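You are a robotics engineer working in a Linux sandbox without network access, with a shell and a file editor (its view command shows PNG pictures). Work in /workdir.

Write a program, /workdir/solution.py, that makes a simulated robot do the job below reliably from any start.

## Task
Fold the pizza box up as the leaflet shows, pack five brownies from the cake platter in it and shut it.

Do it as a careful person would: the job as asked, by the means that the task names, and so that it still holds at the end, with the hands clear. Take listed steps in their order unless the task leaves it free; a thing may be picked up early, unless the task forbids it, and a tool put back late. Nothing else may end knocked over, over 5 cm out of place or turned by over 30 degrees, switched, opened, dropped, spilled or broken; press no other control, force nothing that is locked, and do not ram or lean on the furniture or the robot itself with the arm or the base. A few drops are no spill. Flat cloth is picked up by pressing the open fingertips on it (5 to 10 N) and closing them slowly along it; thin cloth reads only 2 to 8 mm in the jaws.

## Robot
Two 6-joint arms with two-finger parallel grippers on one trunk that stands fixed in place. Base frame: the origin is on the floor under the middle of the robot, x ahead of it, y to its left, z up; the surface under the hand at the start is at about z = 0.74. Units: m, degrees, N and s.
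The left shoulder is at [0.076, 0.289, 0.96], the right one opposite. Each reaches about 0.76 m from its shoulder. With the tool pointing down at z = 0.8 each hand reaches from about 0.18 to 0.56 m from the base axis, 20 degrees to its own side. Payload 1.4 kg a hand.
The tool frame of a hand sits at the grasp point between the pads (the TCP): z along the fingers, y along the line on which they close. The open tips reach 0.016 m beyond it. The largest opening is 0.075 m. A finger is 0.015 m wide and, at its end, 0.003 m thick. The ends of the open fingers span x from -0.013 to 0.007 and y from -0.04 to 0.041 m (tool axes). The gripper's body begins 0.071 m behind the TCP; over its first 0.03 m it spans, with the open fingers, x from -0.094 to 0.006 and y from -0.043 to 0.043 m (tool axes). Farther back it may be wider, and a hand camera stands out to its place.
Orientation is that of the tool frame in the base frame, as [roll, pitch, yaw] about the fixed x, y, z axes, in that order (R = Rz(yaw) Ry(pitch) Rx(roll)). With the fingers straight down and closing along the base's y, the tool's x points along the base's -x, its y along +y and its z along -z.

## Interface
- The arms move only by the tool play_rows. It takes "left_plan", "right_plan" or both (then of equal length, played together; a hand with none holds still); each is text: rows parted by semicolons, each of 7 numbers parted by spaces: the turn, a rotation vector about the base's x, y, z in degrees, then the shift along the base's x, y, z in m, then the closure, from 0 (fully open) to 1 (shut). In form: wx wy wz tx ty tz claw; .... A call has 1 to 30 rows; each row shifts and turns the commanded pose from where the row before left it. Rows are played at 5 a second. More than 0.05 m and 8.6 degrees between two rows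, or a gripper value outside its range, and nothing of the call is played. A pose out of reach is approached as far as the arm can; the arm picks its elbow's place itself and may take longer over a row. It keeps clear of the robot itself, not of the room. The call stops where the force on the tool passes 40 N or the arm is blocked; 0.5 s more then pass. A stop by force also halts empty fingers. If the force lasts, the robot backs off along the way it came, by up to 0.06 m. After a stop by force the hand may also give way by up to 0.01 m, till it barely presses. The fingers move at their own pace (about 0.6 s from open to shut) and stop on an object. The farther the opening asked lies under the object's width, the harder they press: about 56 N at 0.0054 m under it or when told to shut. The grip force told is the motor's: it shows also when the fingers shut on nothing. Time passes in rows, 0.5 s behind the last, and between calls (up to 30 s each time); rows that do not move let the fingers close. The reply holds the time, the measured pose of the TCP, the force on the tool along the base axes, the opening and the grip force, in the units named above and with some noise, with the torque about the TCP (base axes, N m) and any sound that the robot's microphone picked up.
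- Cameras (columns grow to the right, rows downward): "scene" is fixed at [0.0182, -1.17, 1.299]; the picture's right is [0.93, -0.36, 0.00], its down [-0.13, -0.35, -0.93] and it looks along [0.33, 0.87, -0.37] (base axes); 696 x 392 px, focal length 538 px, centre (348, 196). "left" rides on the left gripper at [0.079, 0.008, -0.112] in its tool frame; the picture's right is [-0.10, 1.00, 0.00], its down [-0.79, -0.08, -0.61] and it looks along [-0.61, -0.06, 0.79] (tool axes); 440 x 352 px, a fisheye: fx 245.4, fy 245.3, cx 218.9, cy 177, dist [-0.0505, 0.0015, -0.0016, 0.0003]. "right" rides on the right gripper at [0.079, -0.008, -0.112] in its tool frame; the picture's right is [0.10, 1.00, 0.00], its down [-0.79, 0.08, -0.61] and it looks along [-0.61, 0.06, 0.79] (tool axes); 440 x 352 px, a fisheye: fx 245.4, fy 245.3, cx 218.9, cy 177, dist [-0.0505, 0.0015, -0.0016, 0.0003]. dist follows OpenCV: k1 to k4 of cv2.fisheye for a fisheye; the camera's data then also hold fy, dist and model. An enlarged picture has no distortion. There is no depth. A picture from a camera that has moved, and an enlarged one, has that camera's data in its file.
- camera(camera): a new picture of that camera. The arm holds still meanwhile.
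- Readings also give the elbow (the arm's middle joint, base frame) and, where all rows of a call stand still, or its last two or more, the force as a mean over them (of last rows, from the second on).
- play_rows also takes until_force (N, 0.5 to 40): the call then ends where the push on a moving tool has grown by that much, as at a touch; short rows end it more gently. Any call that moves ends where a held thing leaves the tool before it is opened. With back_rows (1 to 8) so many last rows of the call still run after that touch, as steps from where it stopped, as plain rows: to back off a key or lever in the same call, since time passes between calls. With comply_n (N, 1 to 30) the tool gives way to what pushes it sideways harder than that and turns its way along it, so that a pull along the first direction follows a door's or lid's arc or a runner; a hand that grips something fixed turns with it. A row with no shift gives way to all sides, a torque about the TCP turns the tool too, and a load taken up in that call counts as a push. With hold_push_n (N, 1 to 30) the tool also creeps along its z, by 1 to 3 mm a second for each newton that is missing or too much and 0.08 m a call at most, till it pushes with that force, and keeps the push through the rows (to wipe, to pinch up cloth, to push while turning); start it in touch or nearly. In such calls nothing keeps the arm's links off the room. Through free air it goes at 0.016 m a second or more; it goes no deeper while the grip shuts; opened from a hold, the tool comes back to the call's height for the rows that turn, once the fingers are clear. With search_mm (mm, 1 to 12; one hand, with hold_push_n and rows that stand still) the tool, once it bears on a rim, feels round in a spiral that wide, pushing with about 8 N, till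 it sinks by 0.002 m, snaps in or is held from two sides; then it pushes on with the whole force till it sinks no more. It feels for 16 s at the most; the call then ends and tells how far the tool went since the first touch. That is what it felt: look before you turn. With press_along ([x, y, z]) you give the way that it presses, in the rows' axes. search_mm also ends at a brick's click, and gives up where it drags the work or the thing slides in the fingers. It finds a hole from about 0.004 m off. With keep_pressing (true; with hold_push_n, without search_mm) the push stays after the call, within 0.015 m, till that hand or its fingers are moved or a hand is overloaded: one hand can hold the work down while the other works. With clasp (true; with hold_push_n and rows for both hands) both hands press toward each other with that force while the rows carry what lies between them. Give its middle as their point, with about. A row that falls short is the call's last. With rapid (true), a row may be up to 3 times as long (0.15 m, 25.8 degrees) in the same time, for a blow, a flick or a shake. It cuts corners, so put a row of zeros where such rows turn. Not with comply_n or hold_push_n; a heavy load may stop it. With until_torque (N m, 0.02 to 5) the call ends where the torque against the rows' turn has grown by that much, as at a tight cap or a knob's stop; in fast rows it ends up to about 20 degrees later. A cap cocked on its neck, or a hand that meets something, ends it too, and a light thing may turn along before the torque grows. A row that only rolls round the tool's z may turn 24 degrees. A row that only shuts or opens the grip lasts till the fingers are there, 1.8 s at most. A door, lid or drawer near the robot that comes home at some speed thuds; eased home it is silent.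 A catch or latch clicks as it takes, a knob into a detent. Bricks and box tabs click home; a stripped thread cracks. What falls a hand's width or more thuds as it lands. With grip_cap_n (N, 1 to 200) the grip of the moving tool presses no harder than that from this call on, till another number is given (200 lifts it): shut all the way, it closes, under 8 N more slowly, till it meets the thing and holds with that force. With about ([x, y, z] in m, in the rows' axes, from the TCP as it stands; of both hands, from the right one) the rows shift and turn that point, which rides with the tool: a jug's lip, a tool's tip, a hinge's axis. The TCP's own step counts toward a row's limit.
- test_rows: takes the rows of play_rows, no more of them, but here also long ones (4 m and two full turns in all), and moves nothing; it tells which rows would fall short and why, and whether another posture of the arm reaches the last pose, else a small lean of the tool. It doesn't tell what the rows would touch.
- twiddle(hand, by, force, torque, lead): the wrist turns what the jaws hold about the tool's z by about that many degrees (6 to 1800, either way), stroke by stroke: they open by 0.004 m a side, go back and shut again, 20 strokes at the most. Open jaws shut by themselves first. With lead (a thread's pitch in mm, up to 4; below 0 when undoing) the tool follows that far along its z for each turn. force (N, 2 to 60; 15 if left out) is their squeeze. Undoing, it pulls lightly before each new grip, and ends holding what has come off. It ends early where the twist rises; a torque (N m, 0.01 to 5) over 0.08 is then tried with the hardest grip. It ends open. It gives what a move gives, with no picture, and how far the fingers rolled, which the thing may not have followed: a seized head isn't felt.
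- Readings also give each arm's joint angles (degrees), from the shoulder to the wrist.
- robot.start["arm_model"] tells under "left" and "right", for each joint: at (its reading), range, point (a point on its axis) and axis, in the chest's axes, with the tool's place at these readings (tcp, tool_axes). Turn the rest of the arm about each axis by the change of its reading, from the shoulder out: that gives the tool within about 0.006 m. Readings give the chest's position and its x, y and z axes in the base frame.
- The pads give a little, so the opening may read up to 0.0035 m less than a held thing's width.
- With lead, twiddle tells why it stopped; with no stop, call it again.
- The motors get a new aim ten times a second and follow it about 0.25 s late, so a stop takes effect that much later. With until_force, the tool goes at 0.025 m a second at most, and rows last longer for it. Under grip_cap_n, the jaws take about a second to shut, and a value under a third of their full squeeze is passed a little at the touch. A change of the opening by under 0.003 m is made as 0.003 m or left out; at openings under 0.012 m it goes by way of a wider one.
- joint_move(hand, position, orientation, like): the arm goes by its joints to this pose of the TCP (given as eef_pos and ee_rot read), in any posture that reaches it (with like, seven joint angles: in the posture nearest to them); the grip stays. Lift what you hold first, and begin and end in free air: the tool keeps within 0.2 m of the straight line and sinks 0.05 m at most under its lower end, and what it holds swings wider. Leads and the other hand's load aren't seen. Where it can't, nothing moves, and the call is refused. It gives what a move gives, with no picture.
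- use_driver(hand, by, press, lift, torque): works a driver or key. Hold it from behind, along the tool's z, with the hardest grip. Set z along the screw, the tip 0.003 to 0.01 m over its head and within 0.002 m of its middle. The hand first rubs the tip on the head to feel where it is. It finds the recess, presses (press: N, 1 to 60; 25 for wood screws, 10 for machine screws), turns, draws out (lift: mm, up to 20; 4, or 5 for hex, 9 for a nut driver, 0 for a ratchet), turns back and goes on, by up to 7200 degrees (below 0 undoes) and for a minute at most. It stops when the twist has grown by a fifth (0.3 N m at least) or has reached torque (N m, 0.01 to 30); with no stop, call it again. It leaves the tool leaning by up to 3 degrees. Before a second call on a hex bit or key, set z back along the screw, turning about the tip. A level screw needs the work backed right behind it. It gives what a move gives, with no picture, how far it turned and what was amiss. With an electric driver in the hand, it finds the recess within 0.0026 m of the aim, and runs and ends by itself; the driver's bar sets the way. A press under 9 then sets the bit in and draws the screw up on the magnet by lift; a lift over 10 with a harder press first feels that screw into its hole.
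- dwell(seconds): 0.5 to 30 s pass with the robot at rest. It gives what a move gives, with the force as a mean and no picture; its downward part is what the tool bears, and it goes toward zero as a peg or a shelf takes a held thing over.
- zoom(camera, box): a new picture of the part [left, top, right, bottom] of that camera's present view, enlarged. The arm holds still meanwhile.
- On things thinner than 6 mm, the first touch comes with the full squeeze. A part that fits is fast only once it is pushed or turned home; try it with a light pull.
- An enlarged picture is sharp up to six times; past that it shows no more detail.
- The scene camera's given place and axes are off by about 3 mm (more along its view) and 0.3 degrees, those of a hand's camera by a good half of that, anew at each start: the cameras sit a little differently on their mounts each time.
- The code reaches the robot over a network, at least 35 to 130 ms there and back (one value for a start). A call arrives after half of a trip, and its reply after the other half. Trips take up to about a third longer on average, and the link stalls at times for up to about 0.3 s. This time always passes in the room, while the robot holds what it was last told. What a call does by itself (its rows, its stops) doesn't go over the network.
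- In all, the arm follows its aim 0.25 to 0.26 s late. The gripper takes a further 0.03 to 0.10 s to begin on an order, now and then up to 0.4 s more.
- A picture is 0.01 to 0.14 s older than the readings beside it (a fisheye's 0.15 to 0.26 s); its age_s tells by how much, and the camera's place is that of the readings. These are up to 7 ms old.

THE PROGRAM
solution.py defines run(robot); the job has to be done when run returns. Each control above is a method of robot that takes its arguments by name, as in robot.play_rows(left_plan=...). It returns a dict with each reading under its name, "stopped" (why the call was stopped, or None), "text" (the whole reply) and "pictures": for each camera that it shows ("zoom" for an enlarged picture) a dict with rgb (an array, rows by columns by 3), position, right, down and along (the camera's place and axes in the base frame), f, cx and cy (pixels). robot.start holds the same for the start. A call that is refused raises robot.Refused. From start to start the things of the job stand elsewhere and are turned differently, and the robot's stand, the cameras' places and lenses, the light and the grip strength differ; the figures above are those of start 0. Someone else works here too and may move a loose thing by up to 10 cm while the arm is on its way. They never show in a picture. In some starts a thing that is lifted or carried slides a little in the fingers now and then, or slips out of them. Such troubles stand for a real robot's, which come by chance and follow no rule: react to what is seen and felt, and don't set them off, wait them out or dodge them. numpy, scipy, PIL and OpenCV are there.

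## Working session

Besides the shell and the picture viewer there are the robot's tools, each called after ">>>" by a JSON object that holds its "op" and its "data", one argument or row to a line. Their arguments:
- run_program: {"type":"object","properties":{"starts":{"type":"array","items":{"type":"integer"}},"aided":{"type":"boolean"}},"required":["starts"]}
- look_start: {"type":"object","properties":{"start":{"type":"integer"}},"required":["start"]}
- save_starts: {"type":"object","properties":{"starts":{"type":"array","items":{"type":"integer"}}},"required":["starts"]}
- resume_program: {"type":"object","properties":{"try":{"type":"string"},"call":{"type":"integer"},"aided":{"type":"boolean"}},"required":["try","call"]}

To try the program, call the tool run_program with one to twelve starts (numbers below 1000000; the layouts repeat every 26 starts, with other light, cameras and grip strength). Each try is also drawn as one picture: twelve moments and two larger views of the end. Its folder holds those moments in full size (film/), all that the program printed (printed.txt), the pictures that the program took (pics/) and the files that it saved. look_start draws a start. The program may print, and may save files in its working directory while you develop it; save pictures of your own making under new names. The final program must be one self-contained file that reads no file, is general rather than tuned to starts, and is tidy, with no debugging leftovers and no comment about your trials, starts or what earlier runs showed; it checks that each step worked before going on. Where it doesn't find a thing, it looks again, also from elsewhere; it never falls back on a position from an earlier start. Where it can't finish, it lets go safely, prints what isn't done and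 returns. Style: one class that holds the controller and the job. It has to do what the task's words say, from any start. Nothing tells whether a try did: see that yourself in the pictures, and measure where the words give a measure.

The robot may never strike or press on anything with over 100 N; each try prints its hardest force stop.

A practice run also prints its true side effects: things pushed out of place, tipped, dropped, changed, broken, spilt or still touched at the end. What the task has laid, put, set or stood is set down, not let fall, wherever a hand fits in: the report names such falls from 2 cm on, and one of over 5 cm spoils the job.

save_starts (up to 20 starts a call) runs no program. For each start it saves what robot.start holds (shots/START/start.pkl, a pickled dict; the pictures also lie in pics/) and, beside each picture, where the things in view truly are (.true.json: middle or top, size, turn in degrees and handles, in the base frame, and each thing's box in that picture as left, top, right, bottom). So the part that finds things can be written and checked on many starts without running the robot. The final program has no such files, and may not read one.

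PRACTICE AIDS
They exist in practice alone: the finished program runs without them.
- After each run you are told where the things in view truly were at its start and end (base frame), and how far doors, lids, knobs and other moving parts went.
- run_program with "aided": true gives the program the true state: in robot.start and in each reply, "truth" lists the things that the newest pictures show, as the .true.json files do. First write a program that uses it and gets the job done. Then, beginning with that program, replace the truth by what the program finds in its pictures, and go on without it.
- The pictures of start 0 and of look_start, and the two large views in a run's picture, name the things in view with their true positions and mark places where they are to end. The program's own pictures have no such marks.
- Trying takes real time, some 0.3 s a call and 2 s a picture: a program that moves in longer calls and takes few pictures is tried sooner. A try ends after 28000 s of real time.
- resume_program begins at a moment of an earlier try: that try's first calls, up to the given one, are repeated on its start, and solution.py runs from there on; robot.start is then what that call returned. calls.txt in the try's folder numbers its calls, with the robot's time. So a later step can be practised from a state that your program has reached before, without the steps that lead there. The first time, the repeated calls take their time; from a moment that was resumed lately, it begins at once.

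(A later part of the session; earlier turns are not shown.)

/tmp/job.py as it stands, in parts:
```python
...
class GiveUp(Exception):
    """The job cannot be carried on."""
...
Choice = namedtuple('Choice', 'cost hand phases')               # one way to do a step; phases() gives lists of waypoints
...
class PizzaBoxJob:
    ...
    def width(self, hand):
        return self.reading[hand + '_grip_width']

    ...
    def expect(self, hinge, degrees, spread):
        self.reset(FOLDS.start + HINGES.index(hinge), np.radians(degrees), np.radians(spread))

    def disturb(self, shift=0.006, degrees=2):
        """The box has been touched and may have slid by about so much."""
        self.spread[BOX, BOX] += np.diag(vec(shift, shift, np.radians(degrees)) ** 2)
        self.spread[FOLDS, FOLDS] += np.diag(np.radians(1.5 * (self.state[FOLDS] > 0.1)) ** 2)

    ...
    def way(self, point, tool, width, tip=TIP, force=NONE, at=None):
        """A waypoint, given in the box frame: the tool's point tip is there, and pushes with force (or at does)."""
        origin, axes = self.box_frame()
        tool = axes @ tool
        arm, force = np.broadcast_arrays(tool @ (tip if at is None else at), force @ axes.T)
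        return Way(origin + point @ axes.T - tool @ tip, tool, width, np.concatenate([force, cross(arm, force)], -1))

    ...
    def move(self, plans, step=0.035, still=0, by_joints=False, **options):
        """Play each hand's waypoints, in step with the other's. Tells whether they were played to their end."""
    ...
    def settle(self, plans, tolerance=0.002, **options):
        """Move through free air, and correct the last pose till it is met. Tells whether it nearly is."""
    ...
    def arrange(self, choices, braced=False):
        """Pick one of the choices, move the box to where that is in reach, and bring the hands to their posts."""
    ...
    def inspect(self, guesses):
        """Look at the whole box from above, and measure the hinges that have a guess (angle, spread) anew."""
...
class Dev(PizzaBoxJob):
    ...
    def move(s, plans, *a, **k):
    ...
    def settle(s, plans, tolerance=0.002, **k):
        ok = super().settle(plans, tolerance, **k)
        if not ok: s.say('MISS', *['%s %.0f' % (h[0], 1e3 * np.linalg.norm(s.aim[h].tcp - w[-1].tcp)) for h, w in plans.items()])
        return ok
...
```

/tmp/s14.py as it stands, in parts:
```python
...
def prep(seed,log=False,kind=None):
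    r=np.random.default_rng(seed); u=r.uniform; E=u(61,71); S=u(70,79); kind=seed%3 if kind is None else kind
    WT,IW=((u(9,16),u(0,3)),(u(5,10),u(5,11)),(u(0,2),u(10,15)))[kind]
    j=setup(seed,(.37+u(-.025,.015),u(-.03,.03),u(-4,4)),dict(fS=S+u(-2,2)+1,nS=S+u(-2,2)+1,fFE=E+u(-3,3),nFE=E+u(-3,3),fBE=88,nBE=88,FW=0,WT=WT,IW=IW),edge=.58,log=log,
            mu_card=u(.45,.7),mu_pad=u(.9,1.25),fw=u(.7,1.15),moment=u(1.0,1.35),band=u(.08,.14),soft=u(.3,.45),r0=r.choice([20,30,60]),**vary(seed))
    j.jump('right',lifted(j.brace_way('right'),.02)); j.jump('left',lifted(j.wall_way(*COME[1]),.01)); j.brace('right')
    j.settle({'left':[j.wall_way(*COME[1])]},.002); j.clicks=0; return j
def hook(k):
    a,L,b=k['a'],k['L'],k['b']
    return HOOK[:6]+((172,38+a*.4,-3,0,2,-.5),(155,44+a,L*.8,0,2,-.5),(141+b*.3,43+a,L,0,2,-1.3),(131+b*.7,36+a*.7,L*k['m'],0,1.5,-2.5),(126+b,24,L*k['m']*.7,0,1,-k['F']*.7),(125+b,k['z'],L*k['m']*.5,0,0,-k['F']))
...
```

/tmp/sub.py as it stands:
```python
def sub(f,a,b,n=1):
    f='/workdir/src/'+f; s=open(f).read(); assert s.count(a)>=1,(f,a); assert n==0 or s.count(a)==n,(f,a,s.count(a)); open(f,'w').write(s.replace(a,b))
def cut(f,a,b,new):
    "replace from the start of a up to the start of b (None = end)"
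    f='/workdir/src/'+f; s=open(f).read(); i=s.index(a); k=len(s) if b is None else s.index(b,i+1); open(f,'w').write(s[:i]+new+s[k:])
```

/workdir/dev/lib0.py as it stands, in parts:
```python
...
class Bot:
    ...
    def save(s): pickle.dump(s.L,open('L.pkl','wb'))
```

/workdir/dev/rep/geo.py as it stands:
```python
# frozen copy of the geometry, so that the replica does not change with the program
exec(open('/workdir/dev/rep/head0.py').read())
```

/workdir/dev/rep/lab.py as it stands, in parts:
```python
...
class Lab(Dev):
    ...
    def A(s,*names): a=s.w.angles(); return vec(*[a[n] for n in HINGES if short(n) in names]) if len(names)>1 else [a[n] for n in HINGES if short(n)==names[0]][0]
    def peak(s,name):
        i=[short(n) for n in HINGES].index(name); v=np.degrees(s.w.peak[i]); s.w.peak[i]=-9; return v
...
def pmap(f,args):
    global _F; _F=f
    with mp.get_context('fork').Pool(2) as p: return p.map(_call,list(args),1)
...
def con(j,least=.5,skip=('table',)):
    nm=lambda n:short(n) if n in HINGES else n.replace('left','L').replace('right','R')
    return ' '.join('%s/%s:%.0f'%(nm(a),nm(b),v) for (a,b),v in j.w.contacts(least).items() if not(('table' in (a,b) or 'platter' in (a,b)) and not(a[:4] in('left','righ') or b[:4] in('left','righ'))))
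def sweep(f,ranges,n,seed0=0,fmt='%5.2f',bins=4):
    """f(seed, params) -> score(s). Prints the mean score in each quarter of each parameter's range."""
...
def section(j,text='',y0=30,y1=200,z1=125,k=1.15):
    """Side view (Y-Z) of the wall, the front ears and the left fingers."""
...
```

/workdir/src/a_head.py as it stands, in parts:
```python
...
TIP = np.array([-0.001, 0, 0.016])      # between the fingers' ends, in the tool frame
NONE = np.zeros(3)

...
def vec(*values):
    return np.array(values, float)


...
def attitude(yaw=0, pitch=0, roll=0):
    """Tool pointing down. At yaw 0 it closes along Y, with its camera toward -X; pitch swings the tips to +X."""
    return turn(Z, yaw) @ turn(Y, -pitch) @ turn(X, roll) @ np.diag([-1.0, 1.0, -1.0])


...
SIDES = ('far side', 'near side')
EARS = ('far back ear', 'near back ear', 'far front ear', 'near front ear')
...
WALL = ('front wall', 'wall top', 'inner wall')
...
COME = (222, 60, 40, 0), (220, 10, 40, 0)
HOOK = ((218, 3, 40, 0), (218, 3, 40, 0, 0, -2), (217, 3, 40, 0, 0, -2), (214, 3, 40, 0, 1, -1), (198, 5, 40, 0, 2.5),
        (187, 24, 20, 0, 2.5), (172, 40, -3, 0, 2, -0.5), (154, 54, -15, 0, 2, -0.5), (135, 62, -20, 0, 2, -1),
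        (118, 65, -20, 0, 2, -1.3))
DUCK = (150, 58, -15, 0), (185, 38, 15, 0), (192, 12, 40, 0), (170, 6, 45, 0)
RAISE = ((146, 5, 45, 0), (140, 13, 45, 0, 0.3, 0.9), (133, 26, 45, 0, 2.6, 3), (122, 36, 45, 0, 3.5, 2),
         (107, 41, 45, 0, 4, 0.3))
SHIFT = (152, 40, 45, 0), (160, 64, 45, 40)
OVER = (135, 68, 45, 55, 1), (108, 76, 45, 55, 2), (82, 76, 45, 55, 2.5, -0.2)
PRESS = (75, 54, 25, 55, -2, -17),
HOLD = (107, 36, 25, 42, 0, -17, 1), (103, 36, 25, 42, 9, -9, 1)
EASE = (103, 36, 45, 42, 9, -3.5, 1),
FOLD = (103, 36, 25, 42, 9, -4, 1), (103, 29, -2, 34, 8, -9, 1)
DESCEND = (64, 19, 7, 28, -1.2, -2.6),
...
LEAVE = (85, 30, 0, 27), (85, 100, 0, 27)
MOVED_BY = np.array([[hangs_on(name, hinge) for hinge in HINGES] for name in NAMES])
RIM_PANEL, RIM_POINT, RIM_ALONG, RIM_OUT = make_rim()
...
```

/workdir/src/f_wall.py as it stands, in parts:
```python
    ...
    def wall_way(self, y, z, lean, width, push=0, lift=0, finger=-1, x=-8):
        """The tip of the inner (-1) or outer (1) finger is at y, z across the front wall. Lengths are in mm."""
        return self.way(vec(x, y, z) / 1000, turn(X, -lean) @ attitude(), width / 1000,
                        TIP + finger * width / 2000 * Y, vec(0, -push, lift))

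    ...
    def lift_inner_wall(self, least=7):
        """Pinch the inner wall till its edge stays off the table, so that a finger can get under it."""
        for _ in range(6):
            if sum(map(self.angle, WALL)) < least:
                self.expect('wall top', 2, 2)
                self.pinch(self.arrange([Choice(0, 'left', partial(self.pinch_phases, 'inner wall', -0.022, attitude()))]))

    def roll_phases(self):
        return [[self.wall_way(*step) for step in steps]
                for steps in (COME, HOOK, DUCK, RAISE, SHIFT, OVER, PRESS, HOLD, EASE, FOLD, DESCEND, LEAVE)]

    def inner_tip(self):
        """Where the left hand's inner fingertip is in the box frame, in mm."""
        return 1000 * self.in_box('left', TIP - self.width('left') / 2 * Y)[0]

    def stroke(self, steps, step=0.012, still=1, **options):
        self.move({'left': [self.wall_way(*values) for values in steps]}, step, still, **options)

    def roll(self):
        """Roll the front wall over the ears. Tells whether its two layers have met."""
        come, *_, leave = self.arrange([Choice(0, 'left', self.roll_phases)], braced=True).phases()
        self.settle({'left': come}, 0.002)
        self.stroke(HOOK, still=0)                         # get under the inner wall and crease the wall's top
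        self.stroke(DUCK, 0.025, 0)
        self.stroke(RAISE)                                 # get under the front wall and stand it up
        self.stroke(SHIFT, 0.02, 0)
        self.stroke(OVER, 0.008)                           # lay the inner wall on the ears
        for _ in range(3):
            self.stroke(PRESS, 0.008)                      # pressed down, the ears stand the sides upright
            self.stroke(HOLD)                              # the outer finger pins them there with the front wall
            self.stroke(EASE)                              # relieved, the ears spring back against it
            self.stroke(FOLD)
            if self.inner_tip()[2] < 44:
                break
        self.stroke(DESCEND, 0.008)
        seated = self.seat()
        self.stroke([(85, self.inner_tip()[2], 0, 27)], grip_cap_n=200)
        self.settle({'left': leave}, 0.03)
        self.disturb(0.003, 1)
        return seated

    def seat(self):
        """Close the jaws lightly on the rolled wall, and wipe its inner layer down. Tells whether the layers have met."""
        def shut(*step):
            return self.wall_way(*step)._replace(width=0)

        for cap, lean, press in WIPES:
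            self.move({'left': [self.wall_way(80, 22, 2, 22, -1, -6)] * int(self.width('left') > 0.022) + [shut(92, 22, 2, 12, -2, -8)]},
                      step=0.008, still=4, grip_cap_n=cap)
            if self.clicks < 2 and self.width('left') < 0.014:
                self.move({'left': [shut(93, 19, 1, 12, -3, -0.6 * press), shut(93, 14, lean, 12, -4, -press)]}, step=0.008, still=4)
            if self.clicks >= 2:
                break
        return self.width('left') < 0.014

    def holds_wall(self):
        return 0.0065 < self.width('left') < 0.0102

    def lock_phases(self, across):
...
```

View /tmp/a.png

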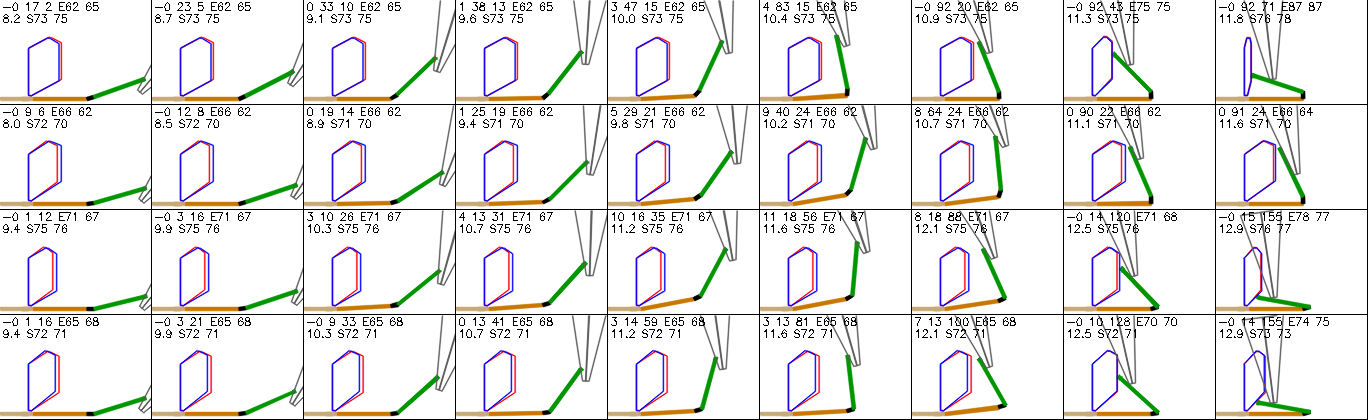

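```bash
cd /workdir; cp -r src /tmp/src_20; cat > /tmp/p.py <<'E'
exec(open('/tmp/sub.py').read())
cut('f_wall.py','    def roll_phases(self):','    def inner_tip','''    def heel_way(self, z, width, press=0, pitch=-27, x=-62):
        """The jaws are astride of the rolled wall, so slanted that the heel of the gripper's body is over its top."""
        return self.way(vec(x, 98, z) / 1000, attitude(pitch=pitch), width / 1000, force=-press * Z, at=HEEL)

    def roll_phases(self):
        return [[self.wall_way(*step) for step in steps] for steps in (COME, HOOK, DUCK, RAISE, SHIFT, OVER, PRESS, HOLD, EASE, FOLD, DESCEND)
                ] + [[self.heel_way(16, 0, 27)], [self.heel_way(100, 27, pitch=0)]]

''')
cut('f_wall.py','    def roll(self):',None,'''    def roll(self):
        """Roll the front wall over the ears. Tells whether its two layers have met."""
        self.settle({'left': self.arrange([Choice(0, 'left', self.roll_phases)], braced=True).phases()[0]}, 0.002)
        self.stroke(HOOK, still=0)                         # get under the inner wall and crease it
        self.stroke(DUCK, 0.025, 0)
        self.stroke(RAISE)                                 # get under the front wall and stand it up
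        self.stroke(SHIFT, 0.02, 0)
        self.stroke(OVER, 0.008)                           # lay the inner wall on the ears
        for _ in range(3):
            self.stroke(PRESS, 0.008)                      # pressed down, the ears stand the sides upright
            self.stroke(HOLD)                              # the outer finger pins them there with the front wall
            self.stroke(EASE)                              # relieved, the ears spring back against it
            self.stroke(FOLD)
            if self.inner_tip()[2] < 44:
                break
        self.stroke(DESCEND, 0.008)
        self.move({'left': [self.wall_way(80, 22, 2, 22, -1, -6), self.wall_way(92, 22, 2, 12, -2, -8)._replace(width=0)]},
                  step=0.008, still=4, grip_cap_n=20)
        return self.width('left') < 0.014

    def lock(self):
        """With the jaws round the rolled wall, press its top down till the tabs click into their slots."""
        heel = self.heel_way
        self.move({'left': [heel(22, 13, pitch=0, x=-8), heel(30, 13, pitch=-14), heel(30, 13), heel(18, 13)]}, step=0.012, still=1)
        for press in (22, 27, 32):
            if self.clicks < 2:
                self.move({'left': [heel(16, 0, press)]}, step=0.012, still=5, grip_cap_n=8)
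        self.move({'left': [heel(16, 16, 29)] * (self.clicks >= 2) or [heel(20, 16)]}, step=0.012, still=5, grip_cap_n=200)
        self.move({'left': [heel(26, 27), heel(40, 27, pitch=-14)]}, step=0.02)

    def holds_wall(self):
        return 0.0065 < self.width('left') < 0.0102

    def fold_front_wall(self):
        self.clicks = 0
        for attempt in range(5):
            self.lift_inner_wall(7 + 5 * attempt)
            if self.roll():
                self.lock()
            self.settle({'left': [self.aim['left']._replace(width=0.027, wrench=np.zeros(6)), self.heel_way(100, 27, pitch=0, x=-30)]},
                        0.03, grip_cap_n=200)
            self.disturb(0.003, 1)
            if self.clicks >= 2:
                for hinge in SIDES + EARS[2:] + WALL:
                    self.expect(hinge, 89.5, 2)
                return
            self.inspect(dict(zip(WALL, ((45, 14), (40, 10), (30, 22)))))
        raise GiveUp('the front wall does not lock')
''')
cut('a_head.py','WIPES = ','MOVED_BY','')
sub('a_head.py',"NONE = np.zeros(3)","HEEL = np.array([-0.094, 0, -0.071])    # the corner of the gripper's body that is opposite to the camera\nNONE = np.zeros(3)")
sub('a_head.py',"DUCK = (150, 58, -15, 0), (185, 38, 15, 0), (192, 12, 40, 0), (170, 6, 45, 0)","DUCK = (125, 85, -15, 0), (175, 85, 0, 0), (215, 50, 25, 0), (205, 10, 45, 0), (170, 6, 45, 0)")
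E
python3 /tmp/p.py; dev/mk.sh /tmp/e.py; cat > /tmp/s15.py <<'E'
exec(open('/tmp/s14.py').read().rsplit("if __name__",1)[0])
DEEP=hook(dict(a=5,L=-22,b=-2,m=.7,F=7,z=14))
def rest(j,say=False):
    T={}
    def note(t): T[t]=np.r_[j.A('FW','WT','IW'),j.A('fFE'),j.A('nFE'),j.A('fS'),j.A('nS'),j.inner_tip()[1:]]; say and print(t,T[t].round(),con(j)); return T[t]
    j.stroke(RAISE); note('raise'); j.stroke(SHIFT,.02,0); note('shift'); j.stroke(OVER,.008); note('over')
    for n in range(3):
        j.stroke(PRESS,.008); note('press'); j.stroke(HOLD); note('hold'); j.stroke(EASE); note('ease'); j.stroke(FOLD); note('fold')
        if j.inner_tip()[2]<44: break
    j.stroke(DESCEND,.008); note('desc')
    j.move({'left':[j.wall_way(80,22,2,22,-1,-6),j.wall_way(92,22,2,12,-2,-8)._replace(width=0)]},step=.008,still=4,grip_cap_n=20); a=note('shut'); g=j.width('left')<.014 and a[0]>75
    if g: j.lock(); note('lock')
    return n,g,j.clicks>=2,a[1]
def go(seed,deep,say=False):
    j=prep(seed); j.stroke(DEEP if deep else HOOK,still=0); say and print('hook',j.A('FW','WT','IW')); j.stroke((((135,60,-10,0),) if deep else ())+DUCK,.025,0); return rest(j,say)
if __name__=='__main__':
  for deep in (0,1):
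    t=time.time(); R=np.array(pmap(go,[(s,deep) for s in range(300,336)]),float)
    for k in range(3): print(deep,'ABC'[k],R[k::3].T.astype(int).tolist())
    print(time.time()-t)
E
python3 /tmp/s15.py
```

```text
0 A [[0, 2, 0, 2, 0, 0, 0, 0, 1, 1, 0, 0], [0, 0, 1, 1, 0, 0, 0, 0, 1, 0, 0, 1], [0, 0, 1, 1, 0, 0, 0, 0, 1, 0, 0, 1], [86, 82, 89, 89, 85, 85, 87, 88, 86, 87, 86, 86]]
0 B [[0, 1, 0, 0, 1, 2, 0, 0, 1, 0, 1, 2], [1, 1, 0, 0, 1, 1, 1, 0, 1, 0, 1, 1], [1, 1, 0, 0, 1, 0, 1, 0, 1, 0, 1, 1], [90, 55, 48, 79, 87, 25, 90, 87, 87, 86, 68, 59]]
0 C [[0, 0, 2, 1, 1, 2, 1, 0, 2, 0, 2, 1], [1, 1, 0, 1, 0, 0, 1, 0, 0, 0, 0, 0], [0, 1, 0, 1, 0, 0, 0, 0, 0, 0, 0, 0], [53, 56, 18, 56, 11, 5, 54, 1, 12, 21, 14, 22]]
70.29725670814514
1 A [[0, 1, 0, 1, 0, 0, 0, 0, 0, 0, 0, 0], [0, 1, 0, 1, 0, 0, 0, 0, 0, 0, 0, 0], [0, 1, 0, 1, 0, 0, 0, 0, 0, 0, 0, 0], [33, 90, 43, 90, 44, 73, 87, 45, 43, 71, 79, 45]]
1 B [[0, 0, 0, 0, 1, 0, 0, 0, 0, 0, 1, 1], [1, 0, 0, 1, 1, 0, 0, 0, 0, 1, 1, 1], [1, 0, 0, 1, 1, 0, 0, 0, 0, 1, 1, 1], [89, 16, 67, 90, 90, 12, 43, 66, 43, 89, 90, 65]]
1 C [[0, 0, 0, 0, 0, 0, 0, 0, 0, 0, 0, 0], [0, 0, 0, 0, 0, 0, 0, 0, 0, 0, 0, 0], [0, 0, 0, 0, 0, 0, 0, 0, 0, 0, 0, 0], [1, 1, 2, 4, 0, 2, 1, 1, 1, 11, 1, 0]]
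61.58121991157532
```

```bash
cd /workdir; cat > /tmp/t.py <<'E'
exec(open('/tmp/s15.py').read().rsplit("if __name__",1)[0])
for seed,deep in ((300,0),(312,0),(300,1),(305,1)):
    print('--',seed,deep); go(seed,deep,True)
E
python3 /tmp/t.py | cut -c1-130 | sed -E 's/floor\/Rf-?1:[0-9]+//g; s/\. / /g; s/ +/ /g'
```

```text
-- 300 0
hook [24.8 91.7 12.1]
raise [ 95 43 1 112 112 71 70 97 51.] fFE/WT:1 nFE/WT:1 Lf-1/WT:4
shift [ 49 44 1 73 72 71 71 159 64.] 
over [84 54 2 99 99 71 71 79 76.] fFE/IW:1 IW/nFE:1 IW/Lf-1:1
press [ 74 90 16 108 102 90 90 81 51.] fFE/IW:15 IW/nFE:15 IW/Lf-1:21
hold [ 87 85 12 113 91 91 89 68 51.] FW/Lf1:2 fFE/IW:1 IW/Lf-1:3
ease [ 91 65 7 104 92 83 89 72 62.] FW/nFE:5 FW/Lf1:9 fFE/IW:1 IW/Lf-1:2
fold [91 76 45 90 90 91 90 69 39.] fFE/FW:4 FW/nFE:4 FW/Lf1:12 nFE/WT:3 IW/Lf-1:3
desc [91 89 54 90 90 91 90 76 29.] FW/nFE:1 FW/Lf1:4 fFE/WT:5 nFE/WT:6 IW/Lf-1:4
shut [89 86 81 89 89 90 90 88 25.] floor/IW:12 FW/Lf1:19 fFE/IW:2 IW/nFE:2 IW/Lf-1:22
-- 312 0
hook [25.3 91.7 11.2]
raise [ 91 41 -0 104 104 67 68 107 45.] FW/Lf-1:4 fFE/IW:1
shift [ 47 42 0 68 72 68 69 160 64.] 
over [ 84 57 2 101 100 70 71 79 78.] fFE/IW:1 IW/nFE:1 IW/Lf-1:2
press [ 76 91 13 115 114 90 90 76 55.] fFE/IW:12 IW/nFE:13 IW/Lf-1:18
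hold [ 91 84 7 113 95 90 89 66 55.] FW/nFE:5 FW/Lf1:10 nFE/WT:1 fFE/IW:2 IW/Lf-1:4
ease [ 91 65 4 105 90 82 90 76 65.] FW/nFE:5 FW/Lf1:10 fFE/IW:1 IW/Lf-1:2
fold [91 89 36 90 90 91 90 68 38.] fFE/FW:4 FW/nFE:3 FW/Lf1:16 fFE/WT:8 nFE/WT:10 IW/Lf-1:5
desc [90 89 58 90 90 90 90 76 28.] FW/Lf1:4 fFE/WT:9 nFE/WT:11 IW/Lf-1:4
shut [89 86 81 89 89 90 90 87 26.] floor/IW:14 FW/Lf1:19 fFE/IW:3 IW/nFE:3 IW/Lf-1:22
-- 300 1
hook [-0 91.7 76.8]
raise [ 72 61 42 118 103 81 84 95 58.] fFE/IW:1 IW/nFE:1 IW/Lf1:3
shift [ 34 49 40 73 72 79 80 159 64.] 
over [67 45 37 82 82 74 73 82 86.] FW/Lf1:7
press [ 27 49 39 73 70 76 76 111 12.] Lf1/table:4 
hold [68 24 28 81 81 71 70 73 36.] FW/Lf1:13 IW/Lf-1:6
ease [51 24 25 74 73 71 70 84 42.] FW/Lf1:11 IW/Lf-1:3
fold [92 -0 47 97 98 70 70 65 22.] FW/Lf1:28 Lf1/WT:23 IW/nFE:1 IW/Lf-1:44
desc [64 27 32 79 79 71 71 98 20.] Lf1/WT:16 IW/Lf-1:24
shut [ 60 33 19 77 78 71 71 112 21.] FW/Lf-1:11 Lf1/WT:16 IW/Lf1:4 IW/Lf-1:18
-- 305 1
hook [ -0 14.8 154.4]
raise [ 0 3 90 69 70 72 72 98 49.] 
shift [ 0 -2 52 68 69 72 72 157 70.] IW/Lf1:1
over [-0 1 75 68 69 73 73 77 78.] 
press [ 0 -0 63 68 69 73 73 101 21.] IW/Lf1:5
hold [-0 2 75 67 68 73 73 40 48.] 
ease [-0 2 76 67 68 73 73 55 79.] 
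fold [-0 2 78 67 68 73 73 18 22.] 
desc [-0 2 79 67 68 73 73 74 10.] 
shut [ -0 2 80 67 67 73 73 120 8.] 
```

```bash
cd /workdir; grep -n -i -E "moment|band|soft|r0|fw|ear'|P\[|mu_" dev/rep/world.py | cut -c1-260; for s in 3 18 19; do echo start $s; grep -E "stroke|seat|MARK (stage4|roll)" runs/060_start$s/log.txt | sed -E 's/ t[0-9]+ stroke:[0-9]+//; s/ g[0-9]+//; s/ B[-0-9.,]+//' | cut -c1-90 | tail -n +1 | awk '!/\|l/ || /=/' | head -$([ $s = 19 ] && echo 0 || echo 13); done
```

```text
4:TRUE = {n: 'pizza box ' + n.replace('far', 'left').replace('near', 'right').replace('wing', 'lid wing').replace('flap', 'lid flap') for n in HINGES}
5:LENGTH = {'front wall': .196, 'wall top': .188, 'inner wall': .188, 'back wall': .194, 'lid': .187, 'flap': .176, 'side': .198, 'ear': .047, 'wing': .18}
6:P0 = dict(density=0.75, moment=1.1, keep=0.58, band=0.11, damp=0.012, mu_table=0.55, mu_pad=1.1, mu_card=0.45, dt=0.002, imp=0.998, tc=0.006,
7:          impratio=10, arm_fric=1.15, err=1.0, arm=4e-5, ear=1.0, noslip=0, cham=0.0, hard=0.02, soft=0.38, r0=30, fw=0.82, slot=(0.0905, 0.0968))
26:        p = PANELS[name]; o = p.outline[:, :2] - p.hinge[:2]; s0, s1 = P['slot']
37:                name, f(p.hinge - PANELS[p.parent].hinge), name, f(np.cross(p.outward, Z)), P['damp'] * L / .2, P['arm'] * (4 if name.split()[-1] in ('ear', 'wing') else 1.5), '-1.5 1.6' if name == 'wall top' else '-2.5 3.05')
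44:            c = P['cham']; v = [(x, k * y, z) for z in (0.016 - c, -0.066) for x in (0.007, -0.0196 + 0.6 * z) for y in (0, 0.0062 - 0.2 * z)]
57:    soft = 'solref="%g 1" solimp="%g %g 0.001"' % (P['tc'], P['imp'] - .003, P['imp'])
66:        P['dt'], P['impratio'], P['noslip'], soft, P['density'] / CARD, P['mu_card'], P['mu_table'], P['mu_pad'], ''.join(meshes), bodies, world,
75:        for k, sp in (('moment', .15), ('keep', .03), ('mu_table', .1), ('mu_pad', .08)): P[k] *= 1 + sp * rng.uniform(-1, 1)
76:        s.root = {h: vec(.06, y, 0) + s.chest for h, y in zip(HANDS, (.3, -.3))}; s.err = {h: rng.normal(size=21).clip(-2, 2) * ARM_SPREAD * .7 * P['err'] for h in HANDS}
81:        s.M = np.array([(LENGTH.get(h) or LENGTH[h.split()[-1]]) * (P['ear'] if 'ear' in h.split() else P['fw'] if h == 'front wall' else 1) for h in HINGES]) * P['moment']; s.rest = np.zeros(len(HINGES)); s.peak = np.zeros(len(HINGES))
85:        s.fric = np.tile(np.radians([.25, .62, .4, .3, .36, .3]) * STIFFNESS, 2) * P['arm_fric']
92:            s.put_hand(h, *pose); s.cap[h] = 56
101:        e = s.err[h]; A, ph = s.wave[h]; return e[:6] + e[6:12] * forward(s.root[h], q)[3] + np.radians(.18) * s.P['err'] * np.sin(A @ q + ph)
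112:        p = s.place(); T = [dict(name='pizza box', centre=[*p[:2], .741], yaw=p[2] + 180, tilt=round(np.degrees(np.arccos(min(s.box()[1][2, 2], 1)))))]
124:        th, k = s.d.qpos[s.hq], s.P['keep']; e0 = np.radians(15); e = e0 + np.abs(s.rest) * (1 - k) / k
127:        M = s.M * (0.85 + s.P["hard"] * ((np.abs(s.rest) + e) / 1.57 - .6)) * (1 - s.P['soft'] * (1 - np.exp(-np.degrees(np.abs(s.rest)) / s.P['r0'])))
128:        s.m.jnt_stiffness[s.hj] = M / e; s.m.qpos_spring[s.hq] = s.rest; s.m.dof_frictionloss[s.hv] = s.P['band'] * M
130:        m, d = s.m, s.d; n = round(0.02 / s.P['dt'])
137:                a = s.act[h][-1] + 1; w = 2 * d.qpos[s.fq[h][0]]; v = 0.0028 if s.cap[h] > 50 else 0.0015 if s.cap[h] >= 8 else 0.0008
138:                s.wnow[h] = min(max(s.wnow[h] + min(max((s.wgoal[h] if s.wgoal[h] > 1e-4 or w > .005 else -.0003) - s.wnow[h], -v), 0.0028), w - 0.0056), w + 0.0056); d.ctrl[a] = s.wnow[h] / 2; m.actuator_forcerange[a, 0] = -2 * s.cap[h] * (1.15 if s.cap[h
146:                    if not s.clicked[i] and p[2] < 0.0024 and p[1] > .088: s.clicked[i] = True; s.heard.append('click')
184:            if grip_cap_n: s.cap[h] = min(grip_cap_n, 56)
189:                c = s.cmd[h]; step[h] = None
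197:                    s.cmd[h] = end; step[h] = s.qc[h], inverse(s.root[h], *end)[0]; s.qc[h] = step[h][1]; s.off[h] = s.bias(h, s.read_q(h))
200:                    q = None if step[h] is None else step[h][0] + share * (step[h][1] - step[h][0]) + s.off[h]
205:                if step[h] is None and abs(w - claw[h]) > .001 and all(v is None for v in step.values()):
232:                if m.geom_group[g] == 4: continue
241:            with np.errstate(divide='ignore', invalid='ignore'): t = gap[:, None] / rate
258:        o, R = s.box(); R = turn(Z, s.place()[2]); fw = R @ vec(cos(az) * cos(el), sin(az) * cos(el), -sin(el)); rt = np.cross(fw, Z); rt /= np.linalg.norm(rt); dn = np.cross(fw, rt)
259:        v, u = np.indices(size); k = half / (size[1] / 2) / 1.5; rays = (fw + ((u - size[1] / 2) * k)[..., None] * rt + ((v - size[0] / 2) * k)[..., None] * dn).reshape(-1, 3)
263:        im = s.render(o + R @ vec(*at) - 1.5 * fw, rays / np.linalg.norm(rays, axis=1)[:, None], size); s.m.geom_rgba[:] = keep; return im
start 3
MARK stage4 #170 t322 nFE=62 nBE=87 IW=11 WT=5 fBE=87 nS=74 fFE=68 fS=73
#175 IW=37 WT=60 FW=27 |l -10,127,67 w0.0 F-1,6,1 
#176 IW=17 WT=28 FW=6 |l -8,173,9 w0.0 F0,1,1 
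#177 FW=78 nFE=84 fFE=85 nS=67 |l -8,110,39 w0.0 F1,4,-2 
#178 FW=37 nFE=62 fFE=68 |l -8,162,61 w40.0 F-1,0,-0 
#179 WT=36 IW=20 FW=81 nFE=91 fFE=90 |l -6,82,78 w54.9 F2,2,0 
#180 WT=45 IW=32 FW=94 nFE=122 fFE=119 nS=76 |l -6,62,61 w56.0 F-0,-4,15 
#181 WT=47 FW=95 nFE=126 fFE=123 nS=78 |l -8,58,58 w42.8 F-1,10,8 
#182 WT=38 IW=22 FW=94 nFE=110 fFE=106 |l -7,67,69 w42.8 F1,6,3 
#183 IW=42 WT=37 nFE=112 fFE=111 |l -8,59,62 w33.6 F-2,11,22 
#184 WT=47 IW=48 FW=88 nFE=108 fFE=106 nS=82 |l -6,65,56 w54.9 F-0,-6,14 
#185 WT=49 FW=92 nFE=111 fFE=111 nS=85 |l -7,60,52 w42.6 F-0,8,6 
#186 WT=42 IW=35 FW=91 nFE=93 fFE=94 |l -7,69,63 w42.3 F0,5,1 
start 18
MARK stage4 #175 t324 nFE=29 nS=77 nBE=86 WT=12 fFE=65 fS=70 fBE=87
#181 IW=15 WT=78 FW=21 nFE=56 nS=65 |l -10,130,69 w0.0 F-2,6,0 
#182 IW=4 WT=38 FW=5 nFE=29 nS=67 |l -7,173,10 w0.0 F-1,1,1 
#183 WT=44 IW=2 FW=79 nFE=92 fFE=86 nS=56 |l -6,105,53 w0.0 F-1,4,2 
#184 WT=38 FW=36 nFE=53 fFE=65 nS=59 |l -7,161,65 w40.0 F0,-0,0 
#185 WT=51 IW=6 FW=76 nFE=91 fFE=85 |l -7,82,80 w54.7 F1,2,0 
#186 WT=71 IW=13 FW=80 nFE=115 fFE=107 nS=71 |l -5,68,61 w55.8 F-0,-3,16 
#187 IW=10 FW=93 nFE=134 fFE=124 nS=79 |l -9,59,55 w42.1 F-1,8,5 
#188 WT=51 IW=6 nFE=107 fFE=106 |l -7,67,67 w41.9 F1,5,2 
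#189 IW=26 WT=56 nFE=112 fFE=112 nS=82 |l -7,56,57 w35.6 F-1,10,16 
#190 WT=66 FW=86 IW=72 nFE=89 fFE=89 nS=89 |l -7,77,32 w54.7 F1,-7,4 
#191 IW=60 WT=65 FW=87 nS=86 |l -12,61,33 w42.5 F1,5,-1 
#192 WT=48 FW=90 IW=45 nFE=94 fFE=94 nS=84 |l -12,68,54 w42.1 F2,4,-1 
start 19
```

```bash
cd /workdir; sed -i 's/mu_card=u(.45,.7)/mu_card=u(.45,.75)/' /tmp/s14.py; cat > /tmp/s16.py <<'E'
exec(open('/tmp/s14.py').read().rsplit("if __name__",1)[0])
DEEP=hook(dict(a=5,L=-22,b=-2,m=.7,F=7,z=16))
D2=((138,50,-5,0),(170,80,10,0),(225,40,40,75,0,0,1),(205,4,50,75,0,0,1))
R2=((180,2,50,75,0,-1.5,1),(152,2,50,75,2,-1,1),(144,13,50,75,1.5,1.5,1),(134,25,50,75,2.6,2.5,1),(123,34,50,75,3.2,2,1),(112,37,50,75,3.5,.3,1))
P2=((72,72,42,55,2,-1),(72,56,25,55,-2,-10),(82,46,15,55,-6,-12))
def tape(j,say,film=0):
    T={}
    def note(t): T[t]=np.r_[j.A('FW','WT','IW'),j.A('fFE'),j.A('nFE'),j.A('fS'),j.A('nS'),j.inner_tip()[1:]]; say and print(t,T[t].round().astype(int),con(j).replace('floor/Rf-1','R')); film and section(j,t,y0=40,y1=200,z1=115,k=.95); return T[t]
    return note
if __name__=='__main__':
  F=[]
  for seed in (300,301,305,308,303):
    j=prep(seed); note=tape(j,0,1); j.stroke(DEEP,still=0); note('h'); j.stroke(D2,.025,0); j.stroke(R2[:2]); note('r'); j.stroke(R2[2:3]); note('r'); j.stroke(R2[3:4]); note('r');j.stroke(R2[4:]); note('r')
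    for s in P2: j.stroke([s],.008); note('p')
    j.stroke(DESCEND,.008); note('d'); F+=j.frames
  j.frames=F; j.save(9)
E
python3 /tmp/s16.py
```

```text
(no output)
```

View /tmp/a.png

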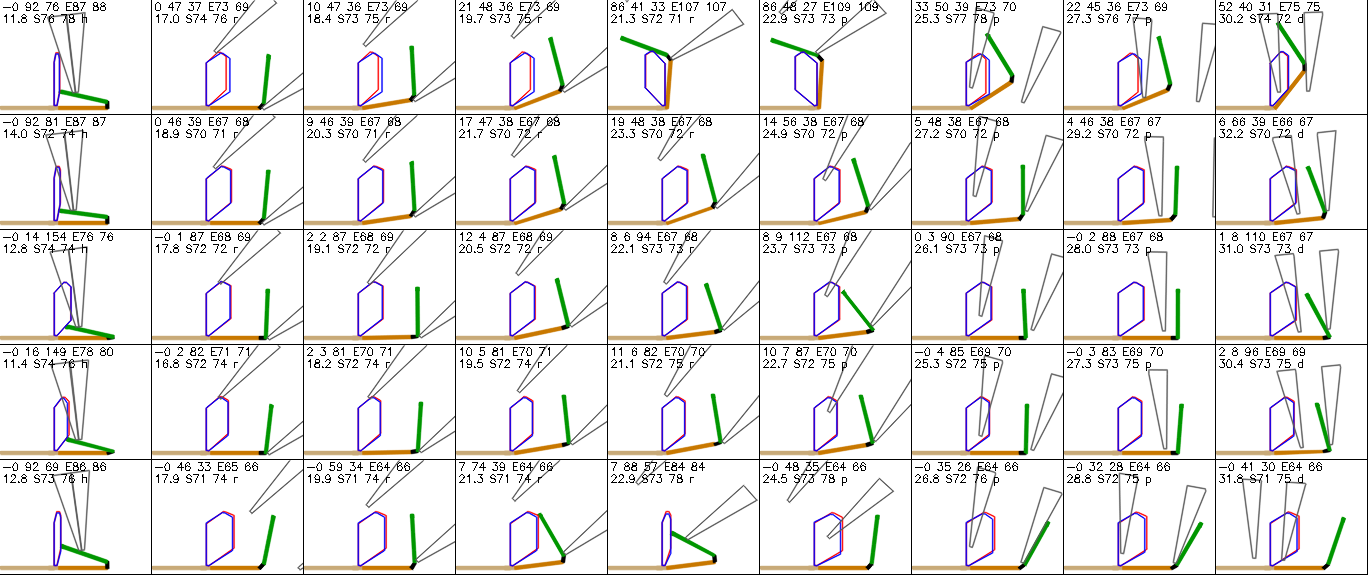

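```bash
cd /workdir; cat > /tmp/s17.py <<'E'
exec(open('/tmp/s16.py').read().rsplit("if __name__",1)[0])
def hook2(k):
    a,L,b,h=k['a'],k['L'],k['b'],k['h']
    return HOOK[:4]+((196,5,40,0,2.5),(191,30,40,0,1,1),(191-h*.55,30+h,40,0,1,1.5),(190,k['r'],25,0,1,0),(174,38+a*.6,-3,0,2,-.5),(156,44+a,L*.8,0,2,-.5),(141+b*.3,43+a,L,0,2,-1.3),(131+b*.7,36+a*.7,L*.7,0,1.5,-2.5),(126+b,24,L*.5,0,1,-k['F']*.7),(125+b,k['z'],L*.35,0,0,-k['F']))
def f(seed,k):
    j=prep(seed); j.stroke(hook2(k)); p=[j.peak(n) for n in('FW','WT','IW')]
    j.stroke([(138,50,-5,0),(170,80,10,0)],.025); r=j.A('FW','WT','IW')
    return r[0]/10,r[0]>6,r[1:].sum()/100,r[1:].sum()>70
if __name__=='__main__':
    sweep(f,dict(a=(0,16),L=(-32,-12),b=(-6,4),h=(10,35),r=(22,40),F=(5,10),z=(12,20)),160,100,fmt="%4.2f")
E
python3 /tmp/s17.py
```

```text
n 160 of 160 mean 0.14 0.03 1.06 0.86 83s
a        (0,16)             0.12 0.14 0.12 0.18 | 0.00 0.05 0.02 0.06 | 1.08 1.00 1.05 1.11 | 0.83 0.86 0.83 0.91
L        (-32,-12)          0.11 0.14 0.20 0.10 | 0.02 0.02 0.06 0.03 | 1.10 1.06 0.89 1.15 | 0.83 0.86 0.85 0.89
b        (-6,4)             0.11 0.18 0.10 0.14 | 0.02 0.02 0.03 0.05 | 1.22 1.05 1.01 0.94 | 0.95 0.95 0.81 0.70
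h        (10,35)            0.01 0.04 0.19 0.33 | 0.00 0.00 0.02 0.12 | 1.10 1.11 0.96 1.07 | 0.88 0.79 0.84 0.91
r        (22,40)            0.12 0.15 0.13 0.16 | 0.02 0.00 0.03 0.08 | 1.02 1.02 1.12 1.08 | 0.82 0.91 0.84 0.86
F        (5,10)             0.15 0.10 0.16 0.14 | 0.08 0.00 0.00 0.06 | 0.94 0.96 1.05 1.35 | 0.89 0.81 0.86 0.88
z        (12,20)            0.12 0.13 0.15 0.14 | 0.00 0.05 0.04 0.03 | 1.15 1.19 0.96 0.96 | 0.86 0.87 0.83 0.87
```

```bash
cd /workdir; cat > /tmp/t.py <<'E'
exec(open('/tmp/s17.py').read().rsplit("if __name__",1)[0])
F=[]; H=hook2(dict(a=8,L=-20,b=-3,h=35,r=34,F=8,z=15))
for seed in (300,305,308):
    j=prep(seed); j.stroke(H[:5],still=0)
    for s in H[5:]: j.stroke([s],still=0); section(j,y0=80,y1=220,z1=100,k=1.05)
    F+=j.frames
j.frames=F; j.save(9)
E
python3 /tmp/t.py
```

```text
(no output)
```

View /tmp/a.png

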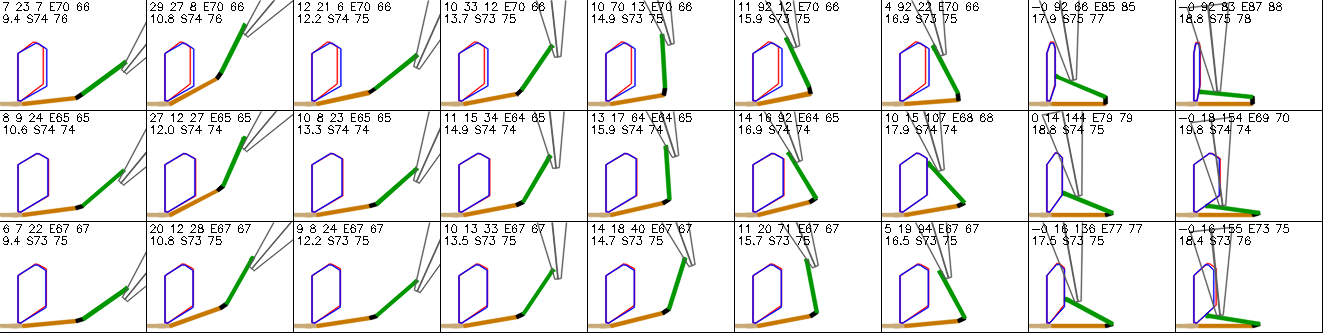

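```bash
cd /workdir; cat > /tmp/s18.py <<'E'
exec(open('/tmp/s16.py').read().rsplit("if __name__",1)[0])
H3=HOOK[:4]+((196,5,40,0,2.5),(190,28,40,0,1,1),(177,55,35,0,1.3,1),(156,77,25,0,1.4,.5),(178,55,25,0),(184,38,15,0),(174,43,-3,0,2,-.5),(156,52,-16,0,2,-.5),(140,51,-20,0,2,-1.3),(129,42,-14,0,1.5,-2.5),(123,24,-10,0,1,-5),(122,16,-7,0,0,-7))
D3=((138,50,-5,0),(170,80,10,0),(215,40,40,70,0,0,1),(195,7,50,70,0,0,1))
R3=((146,5,50,70,0,0,1),(140,13,50,70,.3,.9,1),(133,24,50,70,2.6,3,1),(122,33,50,70,3.5,2,1),(109,36,50,70,3.5,.3,1))
P3=((110,36,40,45,2.5,0,1),(110,38,25,38,1,-8,1),(78,50,20,50,-5,-12),(86,42,15,50,-7,-10))
def front(seed):
    j=prep(seed); j.stroke(H3,still=0); j.stroke(D3,.025,0); return j
if __name__=='__main__':
  F=[]
  for seed in (300,301,305,308,303):
    j=front(seed); note=tape(j,0,1); note('h'); j.stroke(R3[:2]); note('r'); j.stroke(R3[2:]); note('r')
    for s in P3: j.stroke([s],.008); note('p')
    j.stroke(DESCEND,.008); note('d'); j.move({'left':[j.wall_way(80,22,2,22,-1,-6),j.wall_way(92,22,2,12,-2,-8)._replace(width=0)]},step=.008,still=4,grip_cap_n=20); note('s'); F+=j.frames
  j.frames=F; j.save(9)
E
python3 /tmp/s18.py
```

```text
(no output)
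```

View /tmp/a.png

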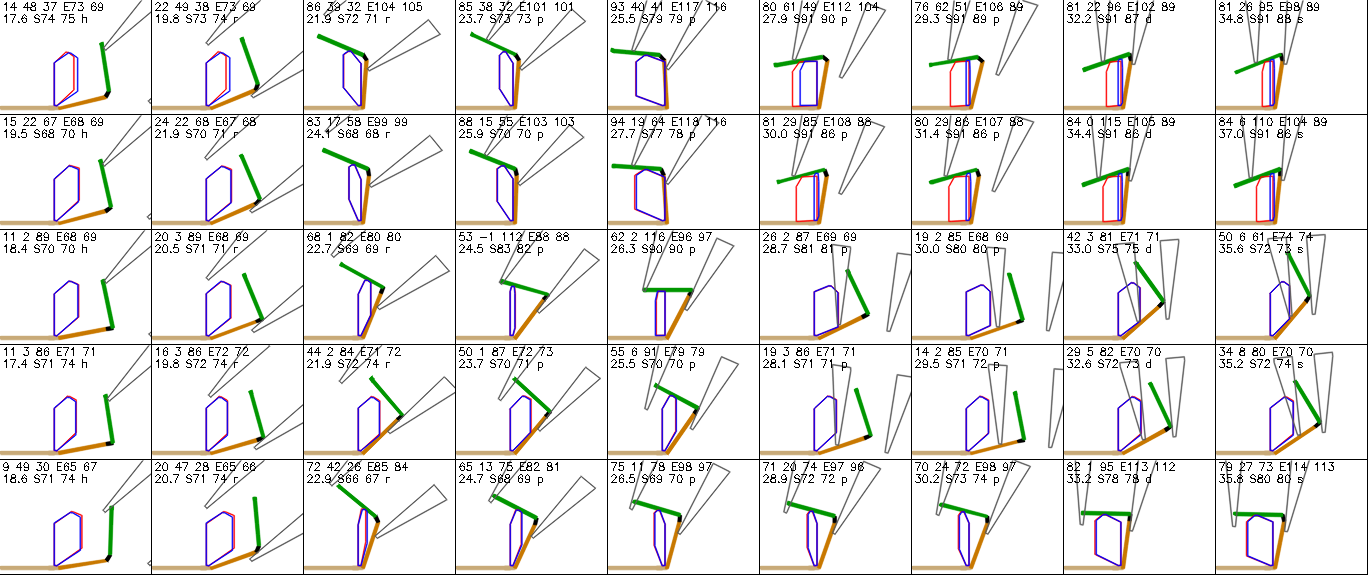

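```bash
cd /workdir; for s in 3 5 7 8 12 18 19 21; do echo -n "$s: "; awk '/stage2/{p=1} /stage3/{print; p=0} p' runs/060_start$s/log.txt | grep -E "pinch|MARK" | grep -v SEE | sed -E 's/ t[0-9]+ pinch:[0-9]+//; s/ B[-0-9.,]+//; s/\|l [-0-9,]+ //; s/ F[-0-9,]+//; s/^#[0-9]+ //; s/MARK stage2.*//; s/MARK stage3 .*t[0-9]+//' | grep -E "=|g[1-9]" | tr '\n' ';' | sed -E 's/ +/ /g' | cut -c1-330; echo; done
```

```text
3:  w73.4 g1 ; w73.1 g1 ; w70.0 g4 ; w74.8 g1 ; w65.2 g6 ;IW=25 WT=20 w57.4 g5 ;IW=6 WT=4 w75.0 g0 ; w72.8 g4 ; w75.0 g1 ; w68.3 g4 ;IW=33 WT=21 w57.4 g3 ;IW=11 WT=5 w75.0 g0 ; nFE=-4 nBE=-4 IW=11 WT=5 fBE=-4 nS=76 fFE=-4 fS=76;

5:  w64.8 g10 ;WT=7 IW=3 w50.0 g0 ; w65.6 g7 ;IW=24 WT=31 w57.5 g4 ;IW=7 WT=10 w75.1 g0 ; nBE=-3 nFE=-3 nS=76 WT=10 IW=7 fFE=-5 fS=76 fBE=-5;

7:  w73.3 g1 ; w73.3 g1 ; w65.0 g6 ;IW=17 WT=27 w57.3 g5 ;IW=1 WT=7 w75.0 g0 ; w66.9 g7 ;IW=17 WT=36 w58.2 g3 ;IW=2 WT=13 w75.0 g0 ; nS=76 WT=13 IW=2 fFE=-4 fS=76 fBE=-4;

8:  w73.3 g1 ; w65.7 g6 ;IW=16 WT=28 w58.0 g6 ;IW=1 WT=9 w74.7 g0 ; WT=9 nFE=-3 fFE=-5 nS=78 fS=75 fBE=-5 nBE=-4;

12: FW=-0 w74.5 g0 ; w74.5 g1 ; w67.0 g7 ;IW=17 WT=27 w59.0 g5 ;IW=2 WT=8 w74.5 g0 ; w74.8 g1 ; w74.8 g1 ; w65.9 g8 ;IW=17 WT=38 w58.0 g7 ;IW=3 WT=14 w75.0 g0 ; nS=76 fBE=-3 IW=3 WT=14 fS=75 fFE=-2;

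18:  w73.3 g1 ; w64.3 g5 ;IW=15 WT=27 w56.9 g5 ;IW=-0 WT=8 w75.1 g0 ; w64.6 g8 ;IW=16 WT=34 w56.5 g6 ;IW=1 WT=12 w75.1 g0 ; nFE=-3 nS=75 nBE=-4 WT=12 fFE=-6 fS=78 fBE=-7;

19:  w65.6 g5 ;IW=15 WT=29 w58.3 g5 ;IW=0 WT=9 w75.1 g0 ; nFE=-2 WT=9 nS=76 nBE=-2 fFE=-5 fBE=-5 fS=76;

21:  w74.5 g1 ; w66.4 g7 ;IW=29 WT=15 w55.0 g7 ;IW=9 WT=1 w75.0 g0 ; w66.4 g4 ;IW=38 WT=15 w55.4 g5 ;IW=13 WT=1 w75.0 g0 ; nBE=-3 nFE=-3 nS=76 IW=13 fFE=-3 fS=76 fBE=-3;
```

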